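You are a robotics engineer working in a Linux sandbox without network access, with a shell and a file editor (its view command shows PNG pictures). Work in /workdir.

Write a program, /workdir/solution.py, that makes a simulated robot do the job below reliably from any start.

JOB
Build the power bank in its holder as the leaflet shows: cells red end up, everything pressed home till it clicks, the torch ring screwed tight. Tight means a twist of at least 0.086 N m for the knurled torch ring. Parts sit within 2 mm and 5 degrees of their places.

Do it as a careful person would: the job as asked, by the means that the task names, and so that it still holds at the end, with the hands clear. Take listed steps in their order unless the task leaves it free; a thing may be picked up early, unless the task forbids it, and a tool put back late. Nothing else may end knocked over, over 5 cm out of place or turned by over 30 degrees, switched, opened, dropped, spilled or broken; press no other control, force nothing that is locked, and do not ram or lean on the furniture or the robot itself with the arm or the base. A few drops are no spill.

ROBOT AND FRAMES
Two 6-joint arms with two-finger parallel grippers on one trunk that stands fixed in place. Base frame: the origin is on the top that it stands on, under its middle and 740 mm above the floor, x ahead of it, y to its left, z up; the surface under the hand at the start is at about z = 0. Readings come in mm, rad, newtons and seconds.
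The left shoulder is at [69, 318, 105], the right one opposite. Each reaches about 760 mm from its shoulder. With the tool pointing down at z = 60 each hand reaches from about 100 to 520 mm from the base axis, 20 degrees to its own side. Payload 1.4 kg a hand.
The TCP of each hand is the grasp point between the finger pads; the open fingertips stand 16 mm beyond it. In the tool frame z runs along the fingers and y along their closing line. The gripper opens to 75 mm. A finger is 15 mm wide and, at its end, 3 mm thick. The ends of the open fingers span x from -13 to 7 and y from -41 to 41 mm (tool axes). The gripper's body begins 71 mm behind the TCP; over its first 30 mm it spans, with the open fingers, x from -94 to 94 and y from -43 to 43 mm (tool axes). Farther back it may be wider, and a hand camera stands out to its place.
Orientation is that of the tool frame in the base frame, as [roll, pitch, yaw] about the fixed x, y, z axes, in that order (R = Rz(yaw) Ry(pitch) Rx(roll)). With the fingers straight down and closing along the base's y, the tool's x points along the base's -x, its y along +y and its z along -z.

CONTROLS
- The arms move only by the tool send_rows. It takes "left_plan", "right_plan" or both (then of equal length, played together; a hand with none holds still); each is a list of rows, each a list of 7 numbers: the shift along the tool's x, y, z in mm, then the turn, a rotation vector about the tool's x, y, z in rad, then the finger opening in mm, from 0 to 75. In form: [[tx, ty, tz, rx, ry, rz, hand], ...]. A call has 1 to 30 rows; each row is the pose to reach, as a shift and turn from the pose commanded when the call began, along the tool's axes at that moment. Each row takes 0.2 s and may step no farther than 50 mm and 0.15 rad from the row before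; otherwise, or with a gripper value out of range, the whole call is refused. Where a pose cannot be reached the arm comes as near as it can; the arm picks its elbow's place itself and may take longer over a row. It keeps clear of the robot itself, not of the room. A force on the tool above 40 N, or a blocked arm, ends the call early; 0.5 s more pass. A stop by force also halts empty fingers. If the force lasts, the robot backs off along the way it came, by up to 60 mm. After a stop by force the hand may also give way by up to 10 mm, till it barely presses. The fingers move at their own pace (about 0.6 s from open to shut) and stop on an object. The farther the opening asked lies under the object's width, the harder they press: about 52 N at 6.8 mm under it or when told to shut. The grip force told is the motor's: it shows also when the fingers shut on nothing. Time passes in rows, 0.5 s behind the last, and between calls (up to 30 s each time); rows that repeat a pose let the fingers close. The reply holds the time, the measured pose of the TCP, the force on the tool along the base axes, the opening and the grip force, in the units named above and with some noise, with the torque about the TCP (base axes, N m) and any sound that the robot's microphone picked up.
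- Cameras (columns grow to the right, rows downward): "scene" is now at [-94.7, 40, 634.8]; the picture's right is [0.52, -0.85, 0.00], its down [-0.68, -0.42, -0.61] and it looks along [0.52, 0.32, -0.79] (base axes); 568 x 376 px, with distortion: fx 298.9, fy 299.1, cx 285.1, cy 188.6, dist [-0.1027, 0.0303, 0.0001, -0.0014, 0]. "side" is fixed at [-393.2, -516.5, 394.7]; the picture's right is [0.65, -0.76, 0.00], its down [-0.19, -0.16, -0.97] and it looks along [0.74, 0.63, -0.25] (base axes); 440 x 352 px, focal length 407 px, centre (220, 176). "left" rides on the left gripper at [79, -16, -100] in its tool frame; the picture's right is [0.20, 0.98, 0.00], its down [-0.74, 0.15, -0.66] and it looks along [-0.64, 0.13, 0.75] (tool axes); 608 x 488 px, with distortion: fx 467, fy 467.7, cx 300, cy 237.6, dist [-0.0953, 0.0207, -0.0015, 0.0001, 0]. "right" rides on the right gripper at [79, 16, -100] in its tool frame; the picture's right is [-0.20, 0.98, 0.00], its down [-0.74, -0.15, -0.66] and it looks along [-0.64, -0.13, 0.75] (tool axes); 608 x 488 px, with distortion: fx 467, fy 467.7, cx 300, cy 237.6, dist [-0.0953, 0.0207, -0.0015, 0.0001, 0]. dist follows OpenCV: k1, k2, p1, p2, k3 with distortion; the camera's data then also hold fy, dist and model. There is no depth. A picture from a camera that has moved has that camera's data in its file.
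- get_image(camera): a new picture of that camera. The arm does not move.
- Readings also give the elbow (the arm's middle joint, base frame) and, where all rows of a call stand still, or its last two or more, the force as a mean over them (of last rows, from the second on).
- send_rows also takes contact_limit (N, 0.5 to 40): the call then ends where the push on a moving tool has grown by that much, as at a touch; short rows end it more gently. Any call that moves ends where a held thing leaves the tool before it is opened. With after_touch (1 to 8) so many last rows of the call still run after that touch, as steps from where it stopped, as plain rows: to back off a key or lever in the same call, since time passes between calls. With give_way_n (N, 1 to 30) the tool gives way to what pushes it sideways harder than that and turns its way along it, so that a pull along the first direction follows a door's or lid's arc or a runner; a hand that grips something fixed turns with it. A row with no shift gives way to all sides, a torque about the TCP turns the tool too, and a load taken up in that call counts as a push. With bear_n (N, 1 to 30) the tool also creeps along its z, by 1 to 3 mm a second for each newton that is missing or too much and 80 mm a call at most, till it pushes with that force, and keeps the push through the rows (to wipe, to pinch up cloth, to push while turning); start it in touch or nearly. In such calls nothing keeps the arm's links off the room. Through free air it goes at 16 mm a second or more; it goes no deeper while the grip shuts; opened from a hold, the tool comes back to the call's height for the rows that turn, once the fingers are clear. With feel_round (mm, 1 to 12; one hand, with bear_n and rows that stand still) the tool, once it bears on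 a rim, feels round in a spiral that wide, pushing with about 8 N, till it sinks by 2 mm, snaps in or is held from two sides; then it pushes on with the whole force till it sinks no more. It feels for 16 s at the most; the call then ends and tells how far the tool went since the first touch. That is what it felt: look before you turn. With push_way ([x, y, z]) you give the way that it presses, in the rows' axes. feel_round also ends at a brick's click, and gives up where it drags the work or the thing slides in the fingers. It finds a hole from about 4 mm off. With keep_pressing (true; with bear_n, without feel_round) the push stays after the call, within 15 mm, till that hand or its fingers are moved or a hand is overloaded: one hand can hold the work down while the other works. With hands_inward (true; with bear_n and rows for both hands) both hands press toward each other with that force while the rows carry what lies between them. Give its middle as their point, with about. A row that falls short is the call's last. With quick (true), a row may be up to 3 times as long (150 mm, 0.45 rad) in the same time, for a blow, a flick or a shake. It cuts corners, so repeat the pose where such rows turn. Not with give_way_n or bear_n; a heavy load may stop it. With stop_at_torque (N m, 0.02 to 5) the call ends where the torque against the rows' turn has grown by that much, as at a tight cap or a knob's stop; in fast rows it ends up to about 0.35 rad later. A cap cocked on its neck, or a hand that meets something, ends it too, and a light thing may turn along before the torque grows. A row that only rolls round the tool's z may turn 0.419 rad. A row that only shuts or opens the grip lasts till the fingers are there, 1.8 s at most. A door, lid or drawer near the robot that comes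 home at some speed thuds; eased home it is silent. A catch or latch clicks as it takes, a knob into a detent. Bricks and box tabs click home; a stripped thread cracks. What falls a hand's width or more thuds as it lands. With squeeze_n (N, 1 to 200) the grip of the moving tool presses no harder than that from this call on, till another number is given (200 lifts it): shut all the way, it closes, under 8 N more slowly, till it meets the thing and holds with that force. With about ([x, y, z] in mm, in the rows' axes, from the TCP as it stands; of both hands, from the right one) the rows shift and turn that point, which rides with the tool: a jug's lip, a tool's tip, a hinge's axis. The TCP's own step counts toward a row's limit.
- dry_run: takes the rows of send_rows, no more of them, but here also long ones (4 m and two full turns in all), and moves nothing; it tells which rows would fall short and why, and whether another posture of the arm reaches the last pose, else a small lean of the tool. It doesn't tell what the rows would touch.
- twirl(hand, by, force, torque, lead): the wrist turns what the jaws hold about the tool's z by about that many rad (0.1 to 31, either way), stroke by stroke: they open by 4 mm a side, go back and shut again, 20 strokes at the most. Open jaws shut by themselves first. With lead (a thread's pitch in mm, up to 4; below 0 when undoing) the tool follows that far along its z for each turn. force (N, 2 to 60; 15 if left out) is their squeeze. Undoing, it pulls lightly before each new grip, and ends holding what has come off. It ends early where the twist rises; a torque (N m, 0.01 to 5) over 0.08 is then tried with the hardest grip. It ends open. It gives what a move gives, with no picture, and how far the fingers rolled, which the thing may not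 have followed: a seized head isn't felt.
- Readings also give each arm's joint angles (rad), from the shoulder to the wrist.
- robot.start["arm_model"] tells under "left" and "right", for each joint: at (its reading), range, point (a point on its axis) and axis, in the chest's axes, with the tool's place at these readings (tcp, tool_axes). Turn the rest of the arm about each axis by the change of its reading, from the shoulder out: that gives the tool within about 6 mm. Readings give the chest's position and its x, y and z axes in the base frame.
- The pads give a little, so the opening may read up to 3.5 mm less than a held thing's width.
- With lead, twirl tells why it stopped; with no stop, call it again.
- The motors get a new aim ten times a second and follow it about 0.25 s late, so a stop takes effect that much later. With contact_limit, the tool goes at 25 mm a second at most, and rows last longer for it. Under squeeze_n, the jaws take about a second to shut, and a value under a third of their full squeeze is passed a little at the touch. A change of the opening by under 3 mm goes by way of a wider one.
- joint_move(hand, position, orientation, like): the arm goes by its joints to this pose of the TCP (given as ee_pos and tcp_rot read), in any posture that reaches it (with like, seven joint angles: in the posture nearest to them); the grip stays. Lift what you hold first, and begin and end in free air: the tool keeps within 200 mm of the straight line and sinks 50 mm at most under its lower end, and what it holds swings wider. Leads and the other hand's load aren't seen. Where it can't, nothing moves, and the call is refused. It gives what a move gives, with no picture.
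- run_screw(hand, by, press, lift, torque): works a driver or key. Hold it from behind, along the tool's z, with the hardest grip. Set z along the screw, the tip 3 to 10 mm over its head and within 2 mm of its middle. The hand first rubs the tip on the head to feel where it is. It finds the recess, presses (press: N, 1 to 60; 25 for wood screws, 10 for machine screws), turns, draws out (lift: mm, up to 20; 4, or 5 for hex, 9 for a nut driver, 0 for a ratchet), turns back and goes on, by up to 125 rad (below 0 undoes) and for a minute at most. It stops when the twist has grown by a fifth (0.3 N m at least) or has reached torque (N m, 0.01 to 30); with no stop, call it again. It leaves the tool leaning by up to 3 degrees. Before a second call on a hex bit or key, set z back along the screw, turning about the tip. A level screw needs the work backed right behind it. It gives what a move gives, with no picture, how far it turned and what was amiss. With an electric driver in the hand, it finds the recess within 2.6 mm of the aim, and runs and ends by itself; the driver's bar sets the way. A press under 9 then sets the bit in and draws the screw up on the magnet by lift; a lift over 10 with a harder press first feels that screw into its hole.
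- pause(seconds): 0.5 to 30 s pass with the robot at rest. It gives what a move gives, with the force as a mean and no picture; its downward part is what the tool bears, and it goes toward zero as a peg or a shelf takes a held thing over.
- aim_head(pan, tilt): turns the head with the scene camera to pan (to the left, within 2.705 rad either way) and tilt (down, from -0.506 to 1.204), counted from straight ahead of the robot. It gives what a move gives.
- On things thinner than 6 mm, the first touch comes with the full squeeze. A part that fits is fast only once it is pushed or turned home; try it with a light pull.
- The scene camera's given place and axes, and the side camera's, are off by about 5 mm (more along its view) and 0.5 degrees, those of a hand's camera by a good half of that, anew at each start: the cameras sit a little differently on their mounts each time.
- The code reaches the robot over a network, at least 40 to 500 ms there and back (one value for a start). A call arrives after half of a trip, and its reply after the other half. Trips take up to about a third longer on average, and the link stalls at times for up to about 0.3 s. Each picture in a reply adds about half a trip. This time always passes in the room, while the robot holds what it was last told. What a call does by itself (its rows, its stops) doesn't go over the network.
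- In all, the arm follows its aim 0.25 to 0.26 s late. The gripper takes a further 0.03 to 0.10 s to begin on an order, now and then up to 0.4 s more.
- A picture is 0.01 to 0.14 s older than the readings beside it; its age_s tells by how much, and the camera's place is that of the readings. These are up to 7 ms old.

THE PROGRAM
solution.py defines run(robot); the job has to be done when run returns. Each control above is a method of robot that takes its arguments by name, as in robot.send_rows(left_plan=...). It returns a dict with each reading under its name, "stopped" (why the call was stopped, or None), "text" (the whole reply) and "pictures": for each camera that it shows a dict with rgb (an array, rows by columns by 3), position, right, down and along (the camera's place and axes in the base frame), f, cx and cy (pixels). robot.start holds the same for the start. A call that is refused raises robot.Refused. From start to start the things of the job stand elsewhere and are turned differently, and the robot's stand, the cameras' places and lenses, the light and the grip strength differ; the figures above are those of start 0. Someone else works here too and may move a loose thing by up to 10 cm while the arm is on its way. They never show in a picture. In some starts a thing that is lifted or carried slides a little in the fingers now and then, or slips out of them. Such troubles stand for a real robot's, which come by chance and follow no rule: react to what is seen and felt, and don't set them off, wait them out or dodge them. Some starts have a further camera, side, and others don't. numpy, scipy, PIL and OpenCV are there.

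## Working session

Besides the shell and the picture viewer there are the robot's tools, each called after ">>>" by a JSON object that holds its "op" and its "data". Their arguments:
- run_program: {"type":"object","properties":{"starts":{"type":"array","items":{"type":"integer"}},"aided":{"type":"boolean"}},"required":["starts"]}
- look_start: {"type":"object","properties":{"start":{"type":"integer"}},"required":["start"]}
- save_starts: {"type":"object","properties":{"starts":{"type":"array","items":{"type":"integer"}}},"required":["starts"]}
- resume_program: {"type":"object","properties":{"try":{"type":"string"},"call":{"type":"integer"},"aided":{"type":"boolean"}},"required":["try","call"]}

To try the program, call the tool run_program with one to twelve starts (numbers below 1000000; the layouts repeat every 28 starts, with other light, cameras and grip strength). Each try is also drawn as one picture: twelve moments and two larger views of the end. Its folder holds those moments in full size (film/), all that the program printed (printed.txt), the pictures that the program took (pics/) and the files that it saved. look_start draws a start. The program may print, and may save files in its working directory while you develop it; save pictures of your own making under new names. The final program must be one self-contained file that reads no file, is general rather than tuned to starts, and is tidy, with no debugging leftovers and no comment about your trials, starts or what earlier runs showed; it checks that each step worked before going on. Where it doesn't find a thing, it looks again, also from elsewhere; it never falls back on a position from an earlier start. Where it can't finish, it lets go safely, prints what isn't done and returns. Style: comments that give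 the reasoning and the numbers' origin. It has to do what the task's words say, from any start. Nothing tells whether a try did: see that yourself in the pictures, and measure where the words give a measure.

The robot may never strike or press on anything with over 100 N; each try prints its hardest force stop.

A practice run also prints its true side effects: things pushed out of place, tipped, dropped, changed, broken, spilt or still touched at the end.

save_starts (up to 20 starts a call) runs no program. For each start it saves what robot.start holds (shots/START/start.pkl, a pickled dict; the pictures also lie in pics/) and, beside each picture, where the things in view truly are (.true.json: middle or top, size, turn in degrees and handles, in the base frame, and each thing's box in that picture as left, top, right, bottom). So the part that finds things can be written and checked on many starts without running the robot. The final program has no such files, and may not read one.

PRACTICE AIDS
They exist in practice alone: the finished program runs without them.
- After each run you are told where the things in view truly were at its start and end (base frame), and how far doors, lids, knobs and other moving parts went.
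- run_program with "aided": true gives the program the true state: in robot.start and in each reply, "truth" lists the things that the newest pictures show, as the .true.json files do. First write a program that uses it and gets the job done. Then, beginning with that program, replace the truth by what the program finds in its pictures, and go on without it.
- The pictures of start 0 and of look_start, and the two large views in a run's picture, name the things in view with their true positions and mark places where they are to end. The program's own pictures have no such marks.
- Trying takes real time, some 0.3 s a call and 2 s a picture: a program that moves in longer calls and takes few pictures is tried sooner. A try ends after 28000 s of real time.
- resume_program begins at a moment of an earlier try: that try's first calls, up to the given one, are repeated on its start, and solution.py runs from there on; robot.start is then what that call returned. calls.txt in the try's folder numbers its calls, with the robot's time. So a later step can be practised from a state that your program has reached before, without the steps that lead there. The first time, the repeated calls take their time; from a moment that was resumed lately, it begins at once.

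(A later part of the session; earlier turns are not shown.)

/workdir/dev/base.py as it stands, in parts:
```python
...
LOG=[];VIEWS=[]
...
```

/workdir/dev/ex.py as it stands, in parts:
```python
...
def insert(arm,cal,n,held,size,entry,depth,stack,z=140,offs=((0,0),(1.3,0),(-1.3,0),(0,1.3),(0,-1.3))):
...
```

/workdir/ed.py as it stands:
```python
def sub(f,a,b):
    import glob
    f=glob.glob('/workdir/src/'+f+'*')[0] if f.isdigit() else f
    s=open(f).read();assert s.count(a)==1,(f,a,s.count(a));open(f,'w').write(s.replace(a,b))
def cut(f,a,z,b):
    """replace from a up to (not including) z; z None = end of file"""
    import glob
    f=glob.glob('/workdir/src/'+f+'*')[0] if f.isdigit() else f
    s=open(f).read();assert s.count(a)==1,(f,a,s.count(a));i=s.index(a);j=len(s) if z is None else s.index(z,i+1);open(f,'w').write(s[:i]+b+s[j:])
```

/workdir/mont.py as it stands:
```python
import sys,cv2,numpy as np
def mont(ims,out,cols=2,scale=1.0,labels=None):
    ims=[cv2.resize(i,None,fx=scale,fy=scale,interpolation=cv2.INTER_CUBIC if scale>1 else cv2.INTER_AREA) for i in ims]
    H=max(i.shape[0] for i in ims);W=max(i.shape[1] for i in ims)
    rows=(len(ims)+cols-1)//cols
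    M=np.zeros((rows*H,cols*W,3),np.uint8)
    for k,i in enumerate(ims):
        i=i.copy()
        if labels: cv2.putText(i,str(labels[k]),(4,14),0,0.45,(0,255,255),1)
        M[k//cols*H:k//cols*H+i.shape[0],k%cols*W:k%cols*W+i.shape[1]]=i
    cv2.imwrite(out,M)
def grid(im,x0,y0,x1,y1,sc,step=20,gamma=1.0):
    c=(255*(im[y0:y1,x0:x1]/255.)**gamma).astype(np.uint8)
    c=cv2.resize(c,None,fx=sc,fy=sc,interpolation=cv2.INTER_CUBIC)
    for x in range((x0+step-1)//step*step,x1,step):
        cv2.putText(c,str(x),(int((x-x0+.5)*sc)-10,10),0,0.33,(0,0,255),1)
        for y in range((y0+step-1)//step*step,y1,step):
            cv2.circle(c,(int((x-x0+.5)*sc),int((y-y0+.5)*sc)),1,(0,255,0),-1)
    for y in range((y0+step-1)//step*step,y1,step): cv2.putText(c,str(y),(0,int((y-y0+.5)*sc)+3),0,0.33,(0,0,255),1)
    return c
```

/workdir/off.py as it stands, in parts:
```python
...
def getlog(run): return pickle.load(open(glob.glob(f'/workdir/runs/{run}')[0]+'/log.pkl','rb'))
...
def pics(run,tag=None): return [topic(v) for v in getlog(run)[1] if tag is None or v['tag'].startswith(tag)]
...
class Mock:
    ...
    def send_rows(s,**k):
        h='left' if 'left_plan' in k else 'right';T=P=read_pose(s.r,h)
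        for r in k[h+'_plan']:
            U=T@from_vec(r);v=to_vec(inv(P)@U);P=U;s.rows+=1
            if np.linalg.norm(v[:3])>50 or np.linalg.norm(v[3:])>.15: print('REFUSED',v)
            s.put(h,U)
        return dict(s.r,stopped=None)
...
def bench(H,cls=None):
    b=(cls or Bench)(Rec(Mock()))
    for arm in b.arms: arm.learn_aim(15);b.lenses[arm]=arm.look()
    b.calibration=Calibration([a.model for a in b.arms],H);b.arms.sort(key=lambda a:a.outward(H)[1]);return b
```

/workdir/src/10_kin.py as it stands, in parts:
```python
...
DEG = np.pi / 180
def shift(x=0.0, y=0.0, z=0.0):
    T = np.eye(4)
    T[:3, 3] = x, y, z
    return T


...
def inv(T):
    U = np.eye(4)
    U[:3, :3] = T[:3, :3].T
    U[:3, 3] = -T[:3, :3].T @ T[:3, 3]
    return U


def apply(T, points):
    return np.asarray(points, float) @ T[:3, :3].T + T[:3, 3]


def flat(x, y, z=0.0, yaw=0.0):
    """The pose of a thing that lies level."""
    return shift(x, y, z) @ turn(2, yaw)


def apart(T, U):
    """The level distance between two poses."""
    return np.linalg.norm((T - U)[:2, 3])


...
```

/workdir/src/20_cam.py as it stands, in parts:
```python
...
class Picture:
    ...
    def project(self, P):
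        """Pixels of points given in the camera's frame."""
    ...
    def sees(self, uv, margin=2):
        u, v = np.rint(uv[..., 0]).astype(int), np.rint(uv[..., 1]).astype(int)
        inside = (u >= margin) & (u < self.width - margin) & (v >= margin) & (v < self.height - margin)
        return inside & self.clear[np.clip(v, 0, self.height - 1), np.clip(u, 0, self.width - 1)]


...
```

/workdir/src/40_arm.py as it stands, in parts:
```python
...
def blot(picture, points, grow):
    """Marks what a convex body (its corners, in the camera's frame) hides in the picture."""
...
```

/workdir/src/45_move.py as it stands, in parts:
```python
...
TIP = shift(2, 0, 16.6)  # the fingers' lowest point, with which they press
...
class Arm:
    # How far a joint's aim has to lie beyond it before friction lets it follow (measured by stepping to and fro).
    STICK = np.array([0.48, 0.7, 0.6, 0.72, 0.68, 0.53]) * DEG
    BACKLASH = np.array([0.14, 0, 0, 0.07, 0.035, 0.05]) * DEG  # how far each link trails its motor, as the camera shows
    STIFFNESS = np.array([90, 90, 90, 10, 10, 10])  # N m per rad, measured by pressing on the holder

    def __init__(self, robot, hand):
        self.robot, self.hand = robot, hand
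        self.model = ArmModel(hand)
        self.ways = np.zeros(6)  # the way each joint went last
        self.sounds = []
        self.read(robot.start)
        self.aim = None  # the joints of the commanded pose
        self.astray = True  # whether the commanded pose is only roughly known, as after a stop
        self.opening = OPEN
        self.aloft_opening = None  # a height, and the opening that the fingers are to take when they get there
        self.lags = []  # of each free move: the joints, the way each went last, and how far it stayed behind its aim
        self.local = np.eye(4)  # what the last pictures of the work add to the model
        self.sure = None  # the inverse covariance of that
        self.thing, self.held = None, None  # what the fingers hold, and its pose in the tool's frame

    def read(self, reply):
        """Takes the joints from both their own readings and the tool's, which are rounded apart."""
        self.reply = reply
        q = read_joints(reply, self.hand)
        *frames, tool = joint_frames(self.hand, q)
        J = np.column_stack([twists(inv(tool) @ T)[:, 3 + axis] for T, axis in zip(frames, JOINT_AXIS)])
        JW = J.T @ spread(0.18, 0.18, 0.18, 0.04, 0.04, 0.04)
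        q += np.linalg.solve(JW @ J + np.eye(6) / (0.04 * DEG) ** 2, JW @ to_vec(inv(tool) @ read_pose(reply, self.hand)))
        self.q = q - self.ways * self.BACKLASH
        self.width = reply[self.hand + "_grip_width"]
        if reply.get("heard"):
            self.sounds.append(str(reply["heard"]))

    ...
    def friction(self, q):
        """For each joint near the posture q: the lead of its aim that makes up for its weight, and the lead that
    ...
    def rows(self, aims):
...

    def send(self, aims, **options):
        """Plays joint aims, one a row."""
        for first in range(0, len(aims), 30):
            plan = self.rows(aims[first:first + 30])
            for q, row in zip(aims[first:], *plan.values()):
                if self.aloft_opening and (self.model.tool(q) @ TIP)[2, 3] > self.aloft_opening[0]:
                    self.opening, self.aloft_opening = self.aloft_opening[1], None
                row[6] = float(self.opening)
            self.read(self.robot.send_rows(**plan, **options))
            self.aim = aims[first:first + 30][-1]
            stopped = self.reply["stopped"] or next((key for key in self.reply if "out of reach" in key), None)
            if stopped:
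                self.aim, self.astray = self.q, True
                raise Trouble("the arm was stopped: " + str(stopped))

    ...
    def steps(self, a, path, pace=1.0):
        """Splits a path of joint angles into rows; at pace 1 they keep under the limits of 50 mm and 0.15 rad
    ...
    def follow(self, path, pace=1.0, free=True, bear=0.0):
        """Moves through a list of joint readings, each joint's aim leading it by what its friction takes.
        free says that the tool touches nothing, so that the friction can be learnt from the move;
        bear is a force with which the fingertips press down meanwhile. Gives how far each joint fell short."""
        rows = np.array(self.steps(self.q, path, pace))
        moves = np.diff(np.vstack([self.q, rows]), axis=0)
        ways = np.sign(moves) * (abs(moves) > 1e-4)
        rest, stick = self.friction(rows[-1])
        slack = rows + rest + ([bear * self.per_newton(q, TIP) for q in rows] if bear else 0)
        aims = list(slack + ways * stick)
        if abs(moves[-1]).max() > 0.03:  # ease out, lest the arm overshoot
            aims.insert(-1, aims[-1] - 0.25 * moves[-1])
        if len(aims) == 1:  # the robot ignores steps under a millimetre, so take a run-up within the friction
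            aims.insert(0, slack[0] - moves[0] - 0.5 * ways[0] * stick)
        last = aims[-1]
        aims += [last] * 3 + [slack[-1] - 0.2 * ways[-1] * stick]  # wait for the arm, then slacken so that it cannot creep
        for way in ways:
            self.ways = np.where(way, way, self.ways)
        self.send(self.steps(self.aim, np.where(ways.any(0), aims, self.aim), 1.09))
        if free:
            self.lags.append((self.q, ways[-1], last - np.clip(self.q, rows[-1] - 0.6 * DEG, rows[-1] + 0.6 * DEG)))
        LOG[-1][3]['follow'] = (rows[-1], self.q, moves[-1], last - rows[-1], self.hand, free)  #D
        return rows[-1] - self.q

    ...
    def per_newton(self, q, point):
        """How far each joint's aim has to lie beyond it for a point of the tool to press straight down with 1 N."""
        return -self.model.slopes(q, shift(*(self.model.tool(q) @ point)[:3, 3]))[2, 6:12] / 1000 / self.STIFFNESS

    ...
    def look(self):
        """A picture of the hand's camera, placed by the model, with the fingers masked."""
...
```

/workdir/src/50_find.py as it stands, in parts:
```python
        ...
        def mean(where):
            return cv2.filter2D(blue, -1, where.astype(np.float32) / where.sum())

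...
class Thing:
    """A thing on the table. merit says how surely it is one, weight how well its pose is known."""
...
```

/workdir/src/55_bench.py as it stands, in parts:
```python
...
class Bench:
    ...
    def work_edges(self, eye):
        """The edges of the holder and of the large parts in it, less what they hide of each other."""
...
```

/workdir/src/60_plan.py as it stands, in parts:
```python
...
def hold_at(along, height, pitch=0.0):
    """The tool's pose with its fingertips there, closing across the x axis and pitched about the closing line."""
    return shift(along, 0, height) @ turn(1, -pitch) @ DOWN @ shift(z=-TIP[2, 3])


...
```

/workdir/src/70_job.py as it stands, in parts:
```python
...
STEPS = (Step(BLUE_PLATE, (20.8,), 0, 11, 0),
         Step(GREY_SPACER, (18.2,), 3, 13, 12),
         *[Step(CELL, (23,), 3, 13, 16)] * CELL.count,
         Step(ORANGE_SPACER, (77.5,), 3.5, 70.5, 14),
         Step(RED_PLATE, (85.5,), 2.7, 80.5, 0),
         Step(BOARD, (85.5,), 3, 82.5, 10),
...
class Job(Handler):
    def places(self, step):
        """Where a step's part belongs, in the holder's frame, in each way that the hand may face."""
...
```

View /workdir/v/a.png

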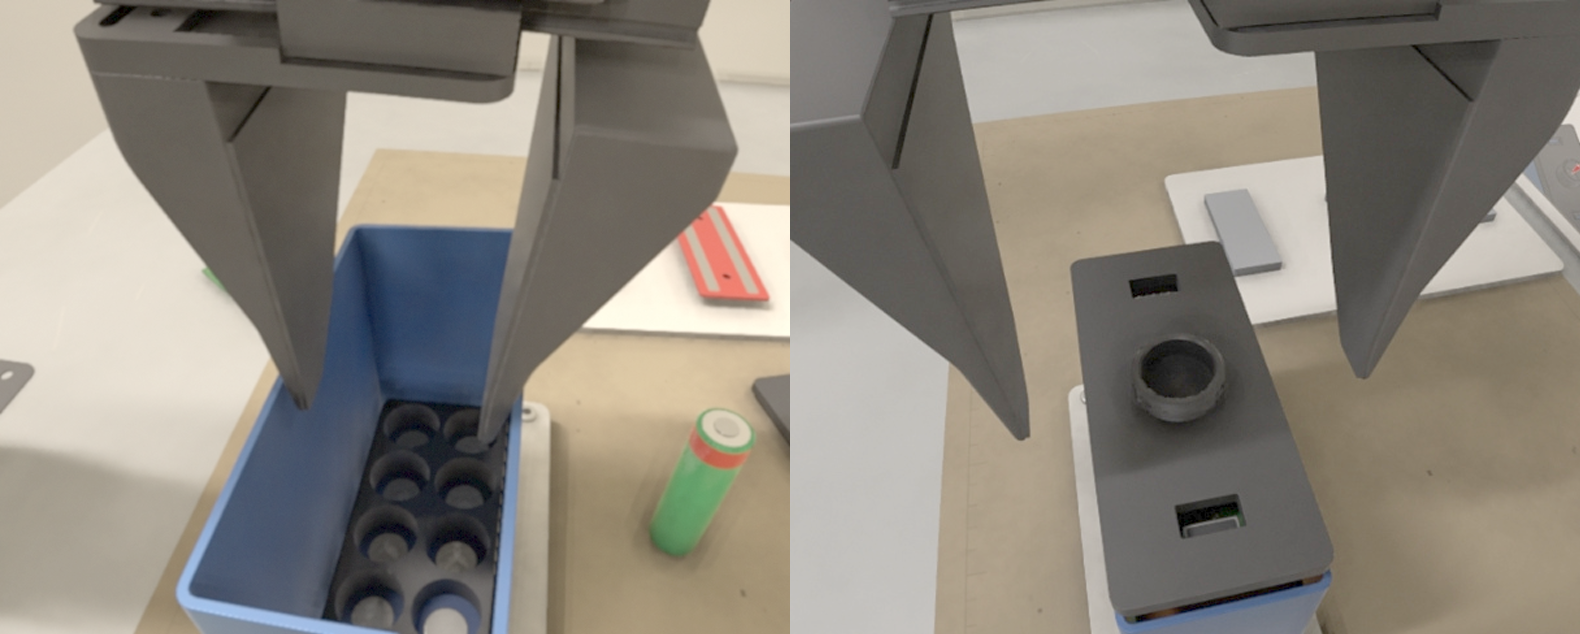

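```bash
cd /workdir && ls -d runs/01[4-9]*; for f in runs/01[4-9]*/log.txt; do grep -q "=== cover" $f && echo $f; done; sed -n '/=== cover/,$p' runs/018*/log.txt | sed -E 's/ +/ /g; s/lag \[[^]]*\]//; s/ sd .*//' | cut -c1-130 | head -24; sed -n '/=== board/,/=== sleeve/p' runs/023_start27/log.txt | sed -E 's/ +/ /g' | cut -c1-120
```

```text
runs/014_start0
runs/015_start0
runs/016_start0
runs/017_start0
runs/018_start0
runs/019_start0
runs/018_start0/log.txt
runs/019_start0/log.txt
=== cover
see cover 0.48 [499.26 402.74 2.78 0.8 -0.06 18.71]
see cover 0.5 [498.48 406.6 2.42 0.62 -0.24 18.52]
nudge [0. 0. 0. 0. 0.76 0. ] [ 0.01 0.18 -0.3 0.2 0.98 0.04]
lined 1 [ 0.31 -0.31 0.61]
nudge [ 0. 1.93 0. 0. -0. -0. ] [-0.03 1.41 0.26 -0.05 -0.01 -0.1 ]
nudge [ 0. 0.38 0. -0. -0. -0. ] [ 0.03 0.11 0.06 -0.11 -0.01 -0.03]
at [-0.43 -0.02 -1.69 -1.17 -0.05 -0.48]
width 51.9 52.0
held 0.76 [-1.17 -0.49 -0.65 -1.58 0.65 -0.29] 51.9
holder 1.0 12 [-0.26 0.1 -0.03 0.02 -0.01 -0.1 ]
held 0.66 [-0.19 -0.06 0.3 -0.19 0.21 0.05] 51.9
nudge [ 0. 0. 0. 0.11 -0.16 0. ] [-0.22 0.04 0.02 0.25 -0.17 0.16]
nudge [ 0. 0. 0. -0.14 0.31 0. ] [-0.14 -0.02 0. -0.46 0.65 0.05]
nudge [ 0. 0. 0. 0.33 -0.16 0. ] [ 0.2 0.06 0.05 0.24 -0.15 -0.02]
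nudge [ 0. 0. 0. 0. -0.29 0. ] [-0.12 0.04 -0.04 0.1 -0.28 0.02]
nudge [0. 0. 0. 0. 0.16 0. ] [ 0.05 0.04 -0.05 0. 0.39 -0.05]
nudge [ 0. 0. 0. 0. -0.3 0. ] [-0.07 -0.02 -0.02 -0.07 -0.29 0.05]
lined 5 [-0.99 0.01 -0.15]
holder 1.0 13 [-0.13 -0.79 0.21 -0.13 -0.02 -0.08]
held 0.67 [-0.09 -0.03 0.19 0.02 0.11 0.06] 51.9
lined 0 [ 0.31 0.08 -0.11]
 # 470 send_rows {'heard': 'snap'}
nudge [ 0. 2.25 0. -0. 0. -0. ] [-0.12 2.01 -0.14 -0. -0.26 -0.04]
=== board t 970.4 call 619
 inspect True [190.02 97.16 1.97 0.77 -0.73 164.12] moved [ 0.34 2.01 -0.08] things 7
 grip 1.4 right [0. 0. 1.5 0. 0. 0. ] 52.0 q [ 63.92 35.88 -8.52 -25.5 0.25 -80.49]
 close 0.88 91 [ 0.03 -0.33 -0.44 1.79 -0.31 0.12]
 lined 0 [-0.37 0.67 0.06]
 at [-0.47 -0.72 0.92 0.4 0.02 0.06]
 held 0.84 73 [ 0.38 -0.11 0.15 -2.33 0.03 -0.14] 34.9
 held 0.84 73 [-0.12 0.01 -0.03 0.18 -0.2 0.05] 34.9
 fix 1.0 29 [ 0.43 1.28 -0.19 -0.06 0.05 0.13] sd [1.35 0.1 0.55]
 lined 5 [-0.36 -0.16 0.16]
 held 0.83 72 [ 0.02 -0.02 -0.01 0.01 -0.01 0.05] 34.9
 fix 1.0 28 [ 0.03 -0.74 0.28 -0.08 -0.03 -0.01] sd [1.48 0.1 0.46]
 lined 0 [ 0.23 -0.19 0.1 ]
 entered [-1.05 1.45 -2.23 1.29 0.17 -0.07] []
 pushed 5.0 [-0.58 0.92 -0.45 1.31 0.06 -0.16] []
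 pushed 10 [-0.58 0.91 -0.51 1.31 0.06 -0.16] []
 fix 0.97 130 [ 1.34 0.57 -0.44 -0.54 -0.07 0.2 ] sd [0.14 0.04 0.17]
 measure board 0.89 [-0.39 0.46 -0.01 0.56 0.54 0.09] [([314.0, -120.0, 90.0], -90.0, 0)]
=== sleeve t 1025.5 call 653
```

```bash
cd /workdir && sed -n '/=== cover/,$p' runs/018*/log.txt | sed -E 's/ +/ /g; s/lag \[[^]]*\]//; s/ sd .*//' | cut -c1-130 | sed -n 25,32p; python3 - <<'EOF'
from off import *
P=pics('018*');idx=[i for i,p in enumerate(P) if 470<p.v['n']<500 and p.v['tag']!='holder'];print([(i,P[i].v['tag'],P[i].v['n']) for i in idx])
ims=[(255*(P[i].rgb[::-1,::-1,::-1]/255.)**0.6).astype(np.uint8) for i in idx[:6]]
mont(ims,'v/a.png',3,0.85)
EOF
ls v | head -40
```

```text
low [-1.62 -0.8 90.68 0.66 0.14 -0.06]  F [3.3, 1.4, 2.2] [-0.21, 0.05, -0.07] 51.9
low [-2.15 -0.82 90.27 0.6 0.25 -0.18]  F [-0.5, 0.1, 1.2] [-0.14, -0.05, -0.03] 51.9
holder 1.0 14 [-0.51 -0.76 0.19 -0.12 -0.05 -0.25]
held 0.64 [-0.16 -0.05 0.2 -0.01 0.31 0.03] 51.9
low [-1.72 -0.84 90.29 0.6 0.27 -0. ]  F [-0.5, 0.1, 1.2] [-0.14, -0.05, -0.03] 51.9
eased [-1.93 -0.84 90.09 0.59 0.27 0.11]  F [0.8, 0.9, 3.6] [-0.08, -0.03, -0.07] 51.9
eased [-1.93 -1.04 90.09 0.59 0.27 0.11]  F [-0.1, 0.4, 2.0] [0.0, -0.15, -0.05] 51.9
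eased [-1.98 -1.15 90.1 0.59 0.16 -0. ]  F [-0.1, 1.9, 3.7] [-0.04, -0.2, -0.03] 51.9
[(70, 'heldcover', 472), (72, 'checkcover', 479), (73, 'reflector', 481), (74, 'reflector', 483), (75, 'heldreflector', 488), (77, 'heldreflector', 491), (79, 'heldreflector', 494)]
a.png
b.png
det_020_start24.pkl
det_021_start33.pkl
l0.png
l12.png
l18.png
l24.png
l6.png
things_020_start1.pkl
things_020_start24.pkl
things_021_start30.pkl
things_021_start33.pkl
things_021_start44.pkl
things_021_start55.pkl
```

View /workdir/v/a.png

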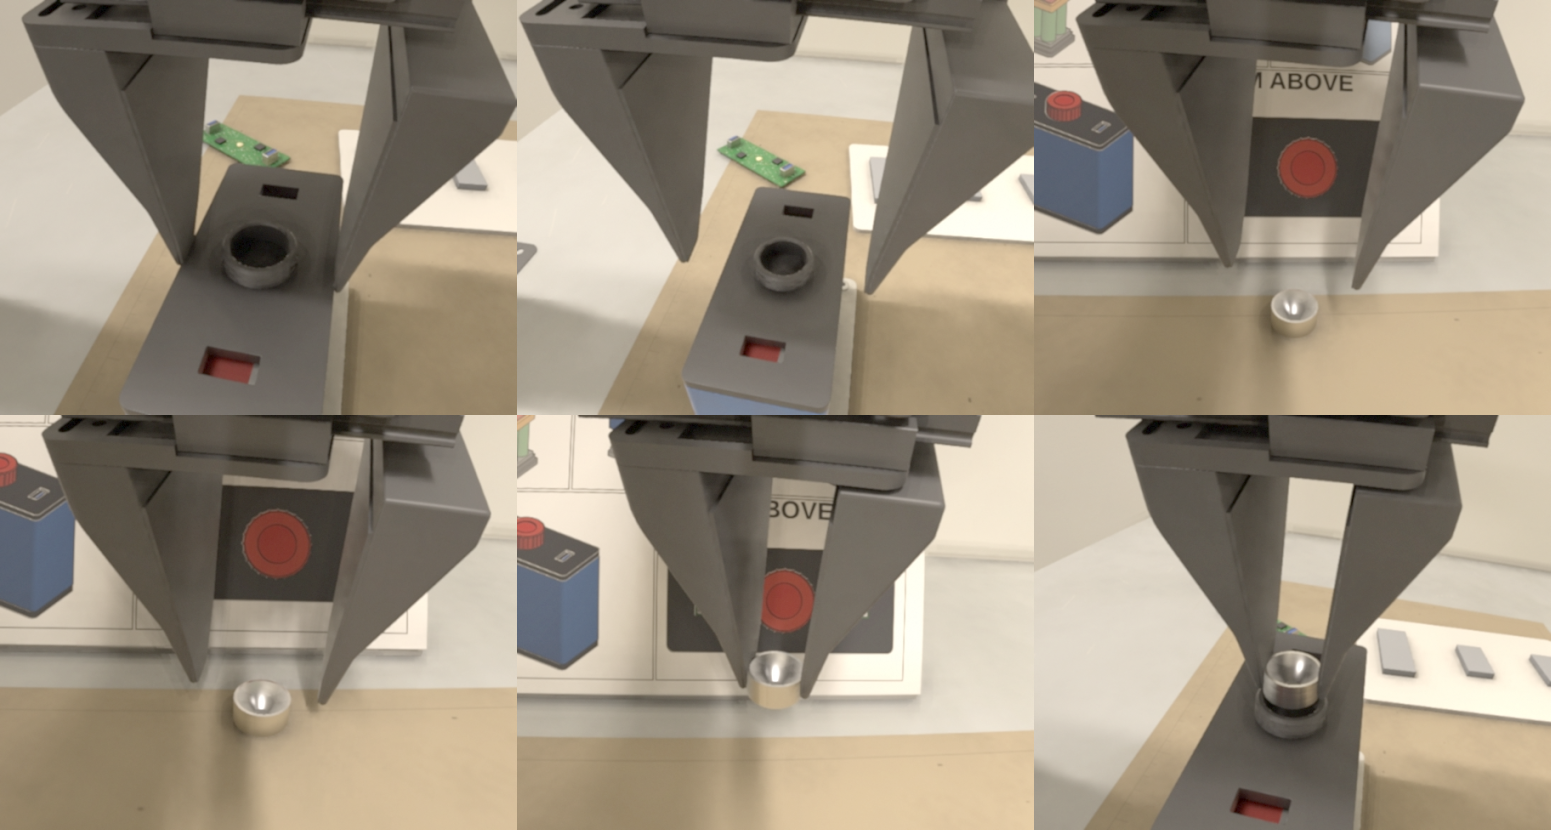

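```bash
cd /workdir && python3 - <<'EOF'
from off import *
L,V=getlog('023_start27')
for l in L:
    if l[1]=='get_image' and l[0]>=646:
        print(l[0],[(t['name'][-6:],t['centre'],t['yaw'],t['tilt']) for t in l[3].get('truth',[]) if any(k in t['name'] for k in('top','board','sleeve'))])
print([t for l in L for t in l[3].get('truth',[]) if 'top' in t['name']][:1])
L,V=getlog('023_start0')
for l in L[-3:]: print(l[0],l[1],l[2],{k:v for k,v in l[3].items() if k.startswith(('left_ee','left_grip','left_finger','stopped','heard','clock'))})
EOF
```

```text
646 [(' board', [315.0, -119.0, 98.0], -90.0, 2)]
653 [(' board', [314.0, -120.0, 90.0], -90.0, 0)]
657 [(' board', [314.0, -120.0, 90.0], -90.0, 0)]
661 [(' board', [314.0, -120.0, 90.0], -90.0, 0)]
666 [(' board', [314.0, -120.0, 90.0], -90.0, 0)]
670 [(' board', [314.0, -120.0, 90.0], -90.0, 0)]
674 [(' board', [314.0, -120.0, 90.0], -90.0, 0)]
678 [(' board', [314.0, -120.0, 90.0], -90.0, 0)]
683 [(' board', [314.0, -120.0, 90.0], -90.0, 0)]
691 [(' board', [315.0, -120.0, 90.0], -89.0, 0)]
695 [(' board', [315.0, -120.0, 90.0], -89.0, 0)]
699 [(' board', [315.0, -120.0, 90.0], -89.0, 0)]
704 [(' board', [315.0, -120.0, 90.0], -89.0, 0)]
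708 [(' board', [315.0, -120.0, 90.0], -89.0, 0)]
713 [(' board', [315.0, -120.0, 90.0], -89.0, 0)]
718 [(' board', [315.0, -120.0, 90.0], -90.0, 0)]
721 [(' board', [315.0, -120.0, 90.0], -90.0, 0)]
726 [(' board', [315.0, -120.0, 90.0], -90.0, 0)]
730 [(' board', [315.0, -120.0, 90.0], -90.0, 0)]
738 [(' board', [315.0, -120.0, 90.0], -90.0, 0)]
[]
172 send_rows {} {'stopped': None, 'clock': 278.9, 'left_ee_pos': [264.8, 230.1, 76.3], 'left_grip_width': 33.9, 'left_finger_force': 0.1}
173 send_rows {'squeeze_n': 200} {'stopped': None, 'clock': 280.1, 'left_ee_pos': [265.1, 229.7, 76.2], 'left_grip_width': 16.7, 'left_finger_force': 52.0}
174 send_rows {} {'stopped': 'stopped in row 7 (left hand): the held thing left the tool; the commanded pose is now the measured one', 'clock': 282.1, 'left_ee_pos': [265.9, 230.3, 102.1], 'left_grip_width': 0.0, 'left_finger_force': 38.8, 'stopped in row 7 (left hand)': 'the held thing left the tool; the commanded pose is now the measured one'}
```

```bash
cd /workdir
python3 - <<'EOF'
from ed import *
cut('45',"    STICK = np.array(","    STIFFNESS","""    STICK = np.array([0.45, 0.7, 0.6, 0.66, 0.62, 0.55]) * DEG
    # How far a motor reads ahead of its link while it pulls, as the hand's camera shows.
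    WIND_UP = np.array([0.14, 0, 0, 0.15, 0.11, 0.04]) * DEG
""")
sub('45',"""        self.ways = np.zeros(6)  # the way each joint went last
        self.sounds = []
        self.read(robot.start)
        self.aim = None  # the joints of the commanded pose
        self.astray = True  # whether the commanded pose is only roughly known, as after a stop
""","""        self.sounds = []
        self.aim = None  # the joints of the commanded pose
        self.astray = True  # whether the commanded pose is only roughly known, as after a stop
        self.read(robot.start)
""")
sub('45','''    def read(self, reply):
        """Takes the joints from both their own readings and the tool's, which are rounded apart."""''','''    def read(self, reply, swung=0):
        """Takes the joints from both their own readings and the tool's, which are rounded apart.
        swung is the way in which the first joint has just been turned."""''')
sub('45',"""        self.q = q - self.ways * self.BACKLASH
""","""        if not self.astray:
            q -= self.WIND_UP * np.r_[swung, np.tanh((self.aim - q)[1:] / (0.5 * DEG))]
            if not swung:  # its motor bears no weight and wanders in the play, while the arm stays put
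                q[0] = np.clip(self.q[0], q[0] - 0.25 * DEG, q[0] + 0.25 * DEG)
        self.q = q
""")
sub('45',"def send(self, aims, **options):","def send(self, aims, swung=0, **options):")
sub('45',"""            self.read(self.robot.send_rows(**plan, **options))
            self.aim = aims[first:first + 30][-1]
            stopped = self.reply["stopped"] or next((key for key in self.reply if "out of reach" in key), None)
""","""            reply = self.robot.send_rows(**plan, **options)
            self.aim = aims[first:first + 30][-1]
            self.read(reply, swung)
            stopped = reply["stopped"] or next((key for key in reply if "out of reach" in key), None)
""")
cut('45',"        ways = np.sign(moves) * (abs(moves) > 1e-4)","        LOG[-1][3]['follow']","""        ways = np.sign(moves) * (abs(moves) > 1e-4)
        for before, way in zip(ways, ways[1:]):  # a joint that has arrived keeps half its lead, so its play stays taken up
            way += 0.5 * np.sign(before) * (way == 0)
        rest, stick = self.friction(rows[-1])
        slack = rows + rest + ([bear * self.per_newton(q, TIP) for q in rows] if bear else 0)
        aims = list(slack + ways * stick)
        if abs(moves[-1]).max() > 0.03:  # ease out, lest the arm overshoot
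            aims.insert(-1, aims[-1] - 0.25 * moves[-1])
        if len(aims) == 1:  # the robot ignores steps under a millimetre, so take a run-up within the friction
            aims.insert(0, slack[0] - moves[0] - 0.3 * ways[0] * stick)
        last = aims[-1]
        aims += [last] * 2 + [slack[-1] + 0.45 * np.sign(ways[-1]) * stick]  # wait for the arm, then slacken so that it cannot creep
        self.send(self.steps(self.aim, aims, 1.09), np.sign(ways[-1, 0]))
        if free:
            self.lags.append((self.q, np.trunc(ways[-1]), last - np.clip(self.q, rows[-1] - 0.6 * DEG, rows[-1] + 0.6 * DEG)))
""")
EOF
python3 - <<'EOF'
from off import *
L,V=getlog('023_start3')
for l in L:
    if l[1]=='get_image' and 385<=l[0]<=430: print(l[0],[(t['centre'],t['tilt']) for t in l[3].get('truth',[]) if 'lith' in t['name'] and abs(t['centre'][1]-309)<12 and abs(t['centre'][0]-315)<30])
    elif 'follow' in l[3] and 403<=l[0]<=408: print(l[0],(l[3]['follow'][0]-l[3]['follow'][1])/DEG,l[3]['clock'])
EOF
```

```text
389 [([325.0, 309.0, 45.0], 0)]
393 [([325.0, 309.0, 45.0], 0)]
397 [([325.0, 309.0, 45.0], 0)]
402 [([325.0, 309.0, 45.0], 0)]
405 [-0.04  0.31 -0.39  0.17 -0.17  0.2 ] 603.2
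406 [-0.07 -0.31 -0.25  0.04  0.11  0.18] 605.2
407 [([325.0, 309.0, 45.0], 0), ([304.0, 307.0, 57.0], 1)]
408 [-0.11  0.08  0.12 -0.24  0.04 -0.01] 607.2
413 [([325.0, 309.0, 45.0], 0), ([306.0, 308.0, 59.0], 1)]
427 [([328.0, 309.0, 46.0], 5), ([305.0, 309.0, 45.0], 0)]
```

```bash
cd /workdir && cat > t20.py <<'EOF'
from off import *
b=bench(flat(315,330,0,np.pi/2),Job);arm=b.arms[0];b.built=[]
for step in STEPS:
    k=step.kind
    if not k.round:
        res={}
        for pitch,along in ((0,0),(10,15),(-10,-15),(20,0)):
            hold=hold_at(along,k.tip,pitch*DEG);arm.width=k.size[1];p=arm.look();blot(p,apply(inv(arm.model.mount)@inv(hold),k.corners),4)
            for d in [(0,0,5)]+list(itertools.product((0,25,50),(-85,-65,-45,45,65),(22,))):
                T=shift(z=step.entries[0]+d[2])@shift(-d[0],d[1])@hold@arm.model.mount
                e=b.work_edges(T[:3,3]);s=p.sees(p.project(apply(inv(T),e[:,:3])),5)
                res.setdefault(d,[]).append((round((e[s,6]**2).sum()),round((e[s,7]**2).sum())))
        best=sorted(res,key=lambda d:-np.min(res[d],1).min()-0.3*np.min(res[d],1).mean())[:3]
        print(k.name[:6],[(d,res[d]) for d in [(0,0,5)]+best])
    b.built.append(Thing(k,b.places(step)[0]))
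EOF
python3 t20.py | sed 's/, /,/g'
```

```text
blue c [((0,0,5),[(11,38),(5,40),(32,42),(3,44)]),((50,45,22),[(24,38),(24,36),(24,36),(24,34)]),((50,65,22),[(28,39),(31,39),(22,31),(33,65)]),((0,-85,22),[(21,52),(25,45),(22,56),(26,52)])]
grey c [((0,0,5),[(3,38),(1,40),(20,40),(0,43)]),((50,45,22),[(24,35),(24,33),(25,34),(24,34)]),((50,65,22),[(28,43),(32,41),(22,36),(35,68)]),((0,-85,22),[(23,53),(26,46),(24,59),(25,52)])]
orange [((0,0,5),[(0,14),(4,15),(22,26),(4,16)]),((50,-65,22),[(21,12),(17,12),(23,12),(29,17)]),((50,-85,22),[(30,23),(29,10),(37,27),(31,16)]),((50,-45,22),[(10,13),(6,13),(11,12),(26,18)])]
red co [((0,0,5),[(0,41),(6,40),(34,48),(13,46)]),((50,65,22),[(93,140),(80,144),(80,107),(89,153)]),((50,-85,22),[(87,115),(97,150),(76,78),(97,118)]),((25,-85,22),[(98,146),(76,139),(88,114),(78,120)])]
board [((0,0,5),[(0,44),(7,39),(34,49),(6,42)]),((50,-85,22),[(46,78),(44,100),(48,54),(41,67)]),((50,-65,22),[(36,36),(34,47),(39,24),(39,58)]),((50,65,22),[(44,93),(26,90),(46,76),(20,94)])]
sleeve [((0,0,5),[(0,0),(0,0),(5,4),(0,0)]),((50,65,22),[(24,29),(0,0),(38,36),(2,8)]),((50,45,22),[(12,28),(0,24),(22,28),(4,24)]),((25,65,22),[(0,23),(1,0),(34,40),(0,7)])]
cover [((0,0,5),[(0,12),(0,10),(30,20),(0,1)]),((50,-85,22),[(36,32),(28,32),(39,29),(31,42)]),((50,-65,22),[(27,27),(19,29),(30,22),(19,33)]),((50,-45,22),[(23,25),(9,23),(24,21),(8,28)])]
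```

```bash
cd /workdir && sed -i 's/for pitch,along in .*/for pitch,along in ((0,-10),(0,-15),(0,-20),(0,-28),(10,-15),(10,-20),(20,-20),(-10,0)):/; s/+list(itertools.product.*/:/; s/for d in \[(0,0,5)\]+best/for d in best/' t20.py && python3 t20.py | sed 's/, /,/g'
```

```text
blue c [((0,0,5),[(15,41),(23,43),(22,40),(27,43),(22,45),(21,42),(21,50),(15,39)])]
grey c [((0,0,5),[(8,40),(20,42),(20,40),(24,43),(17,44),(17,41),(17,46),(8,36)])]
orange [((0,0,5),[(0,22),(0,30),(7,34),(26,43),(0,31),(0,39),(0,39),(0,15)])]
red co [((0,0,5),[(12,48),(12,52),(17,53),(36,57),(16,49),(18,56),(24,60),(0,41)])]
board [((0,0,5),[(11,50),(12,54),(16,55),(34,58),(12,50),(12,53),(18,54),(0,44)])]
sleeve [((0,0,5),[(0,1),(0,3),(0,9),(5,22),(0,3),(5,6),(0,5),(0,0)])]
cover [((0,0,5),[(4,14),(6,19),(8,27),(16,39),(3,19),(3,25),(2,15),(0,11)])]
```

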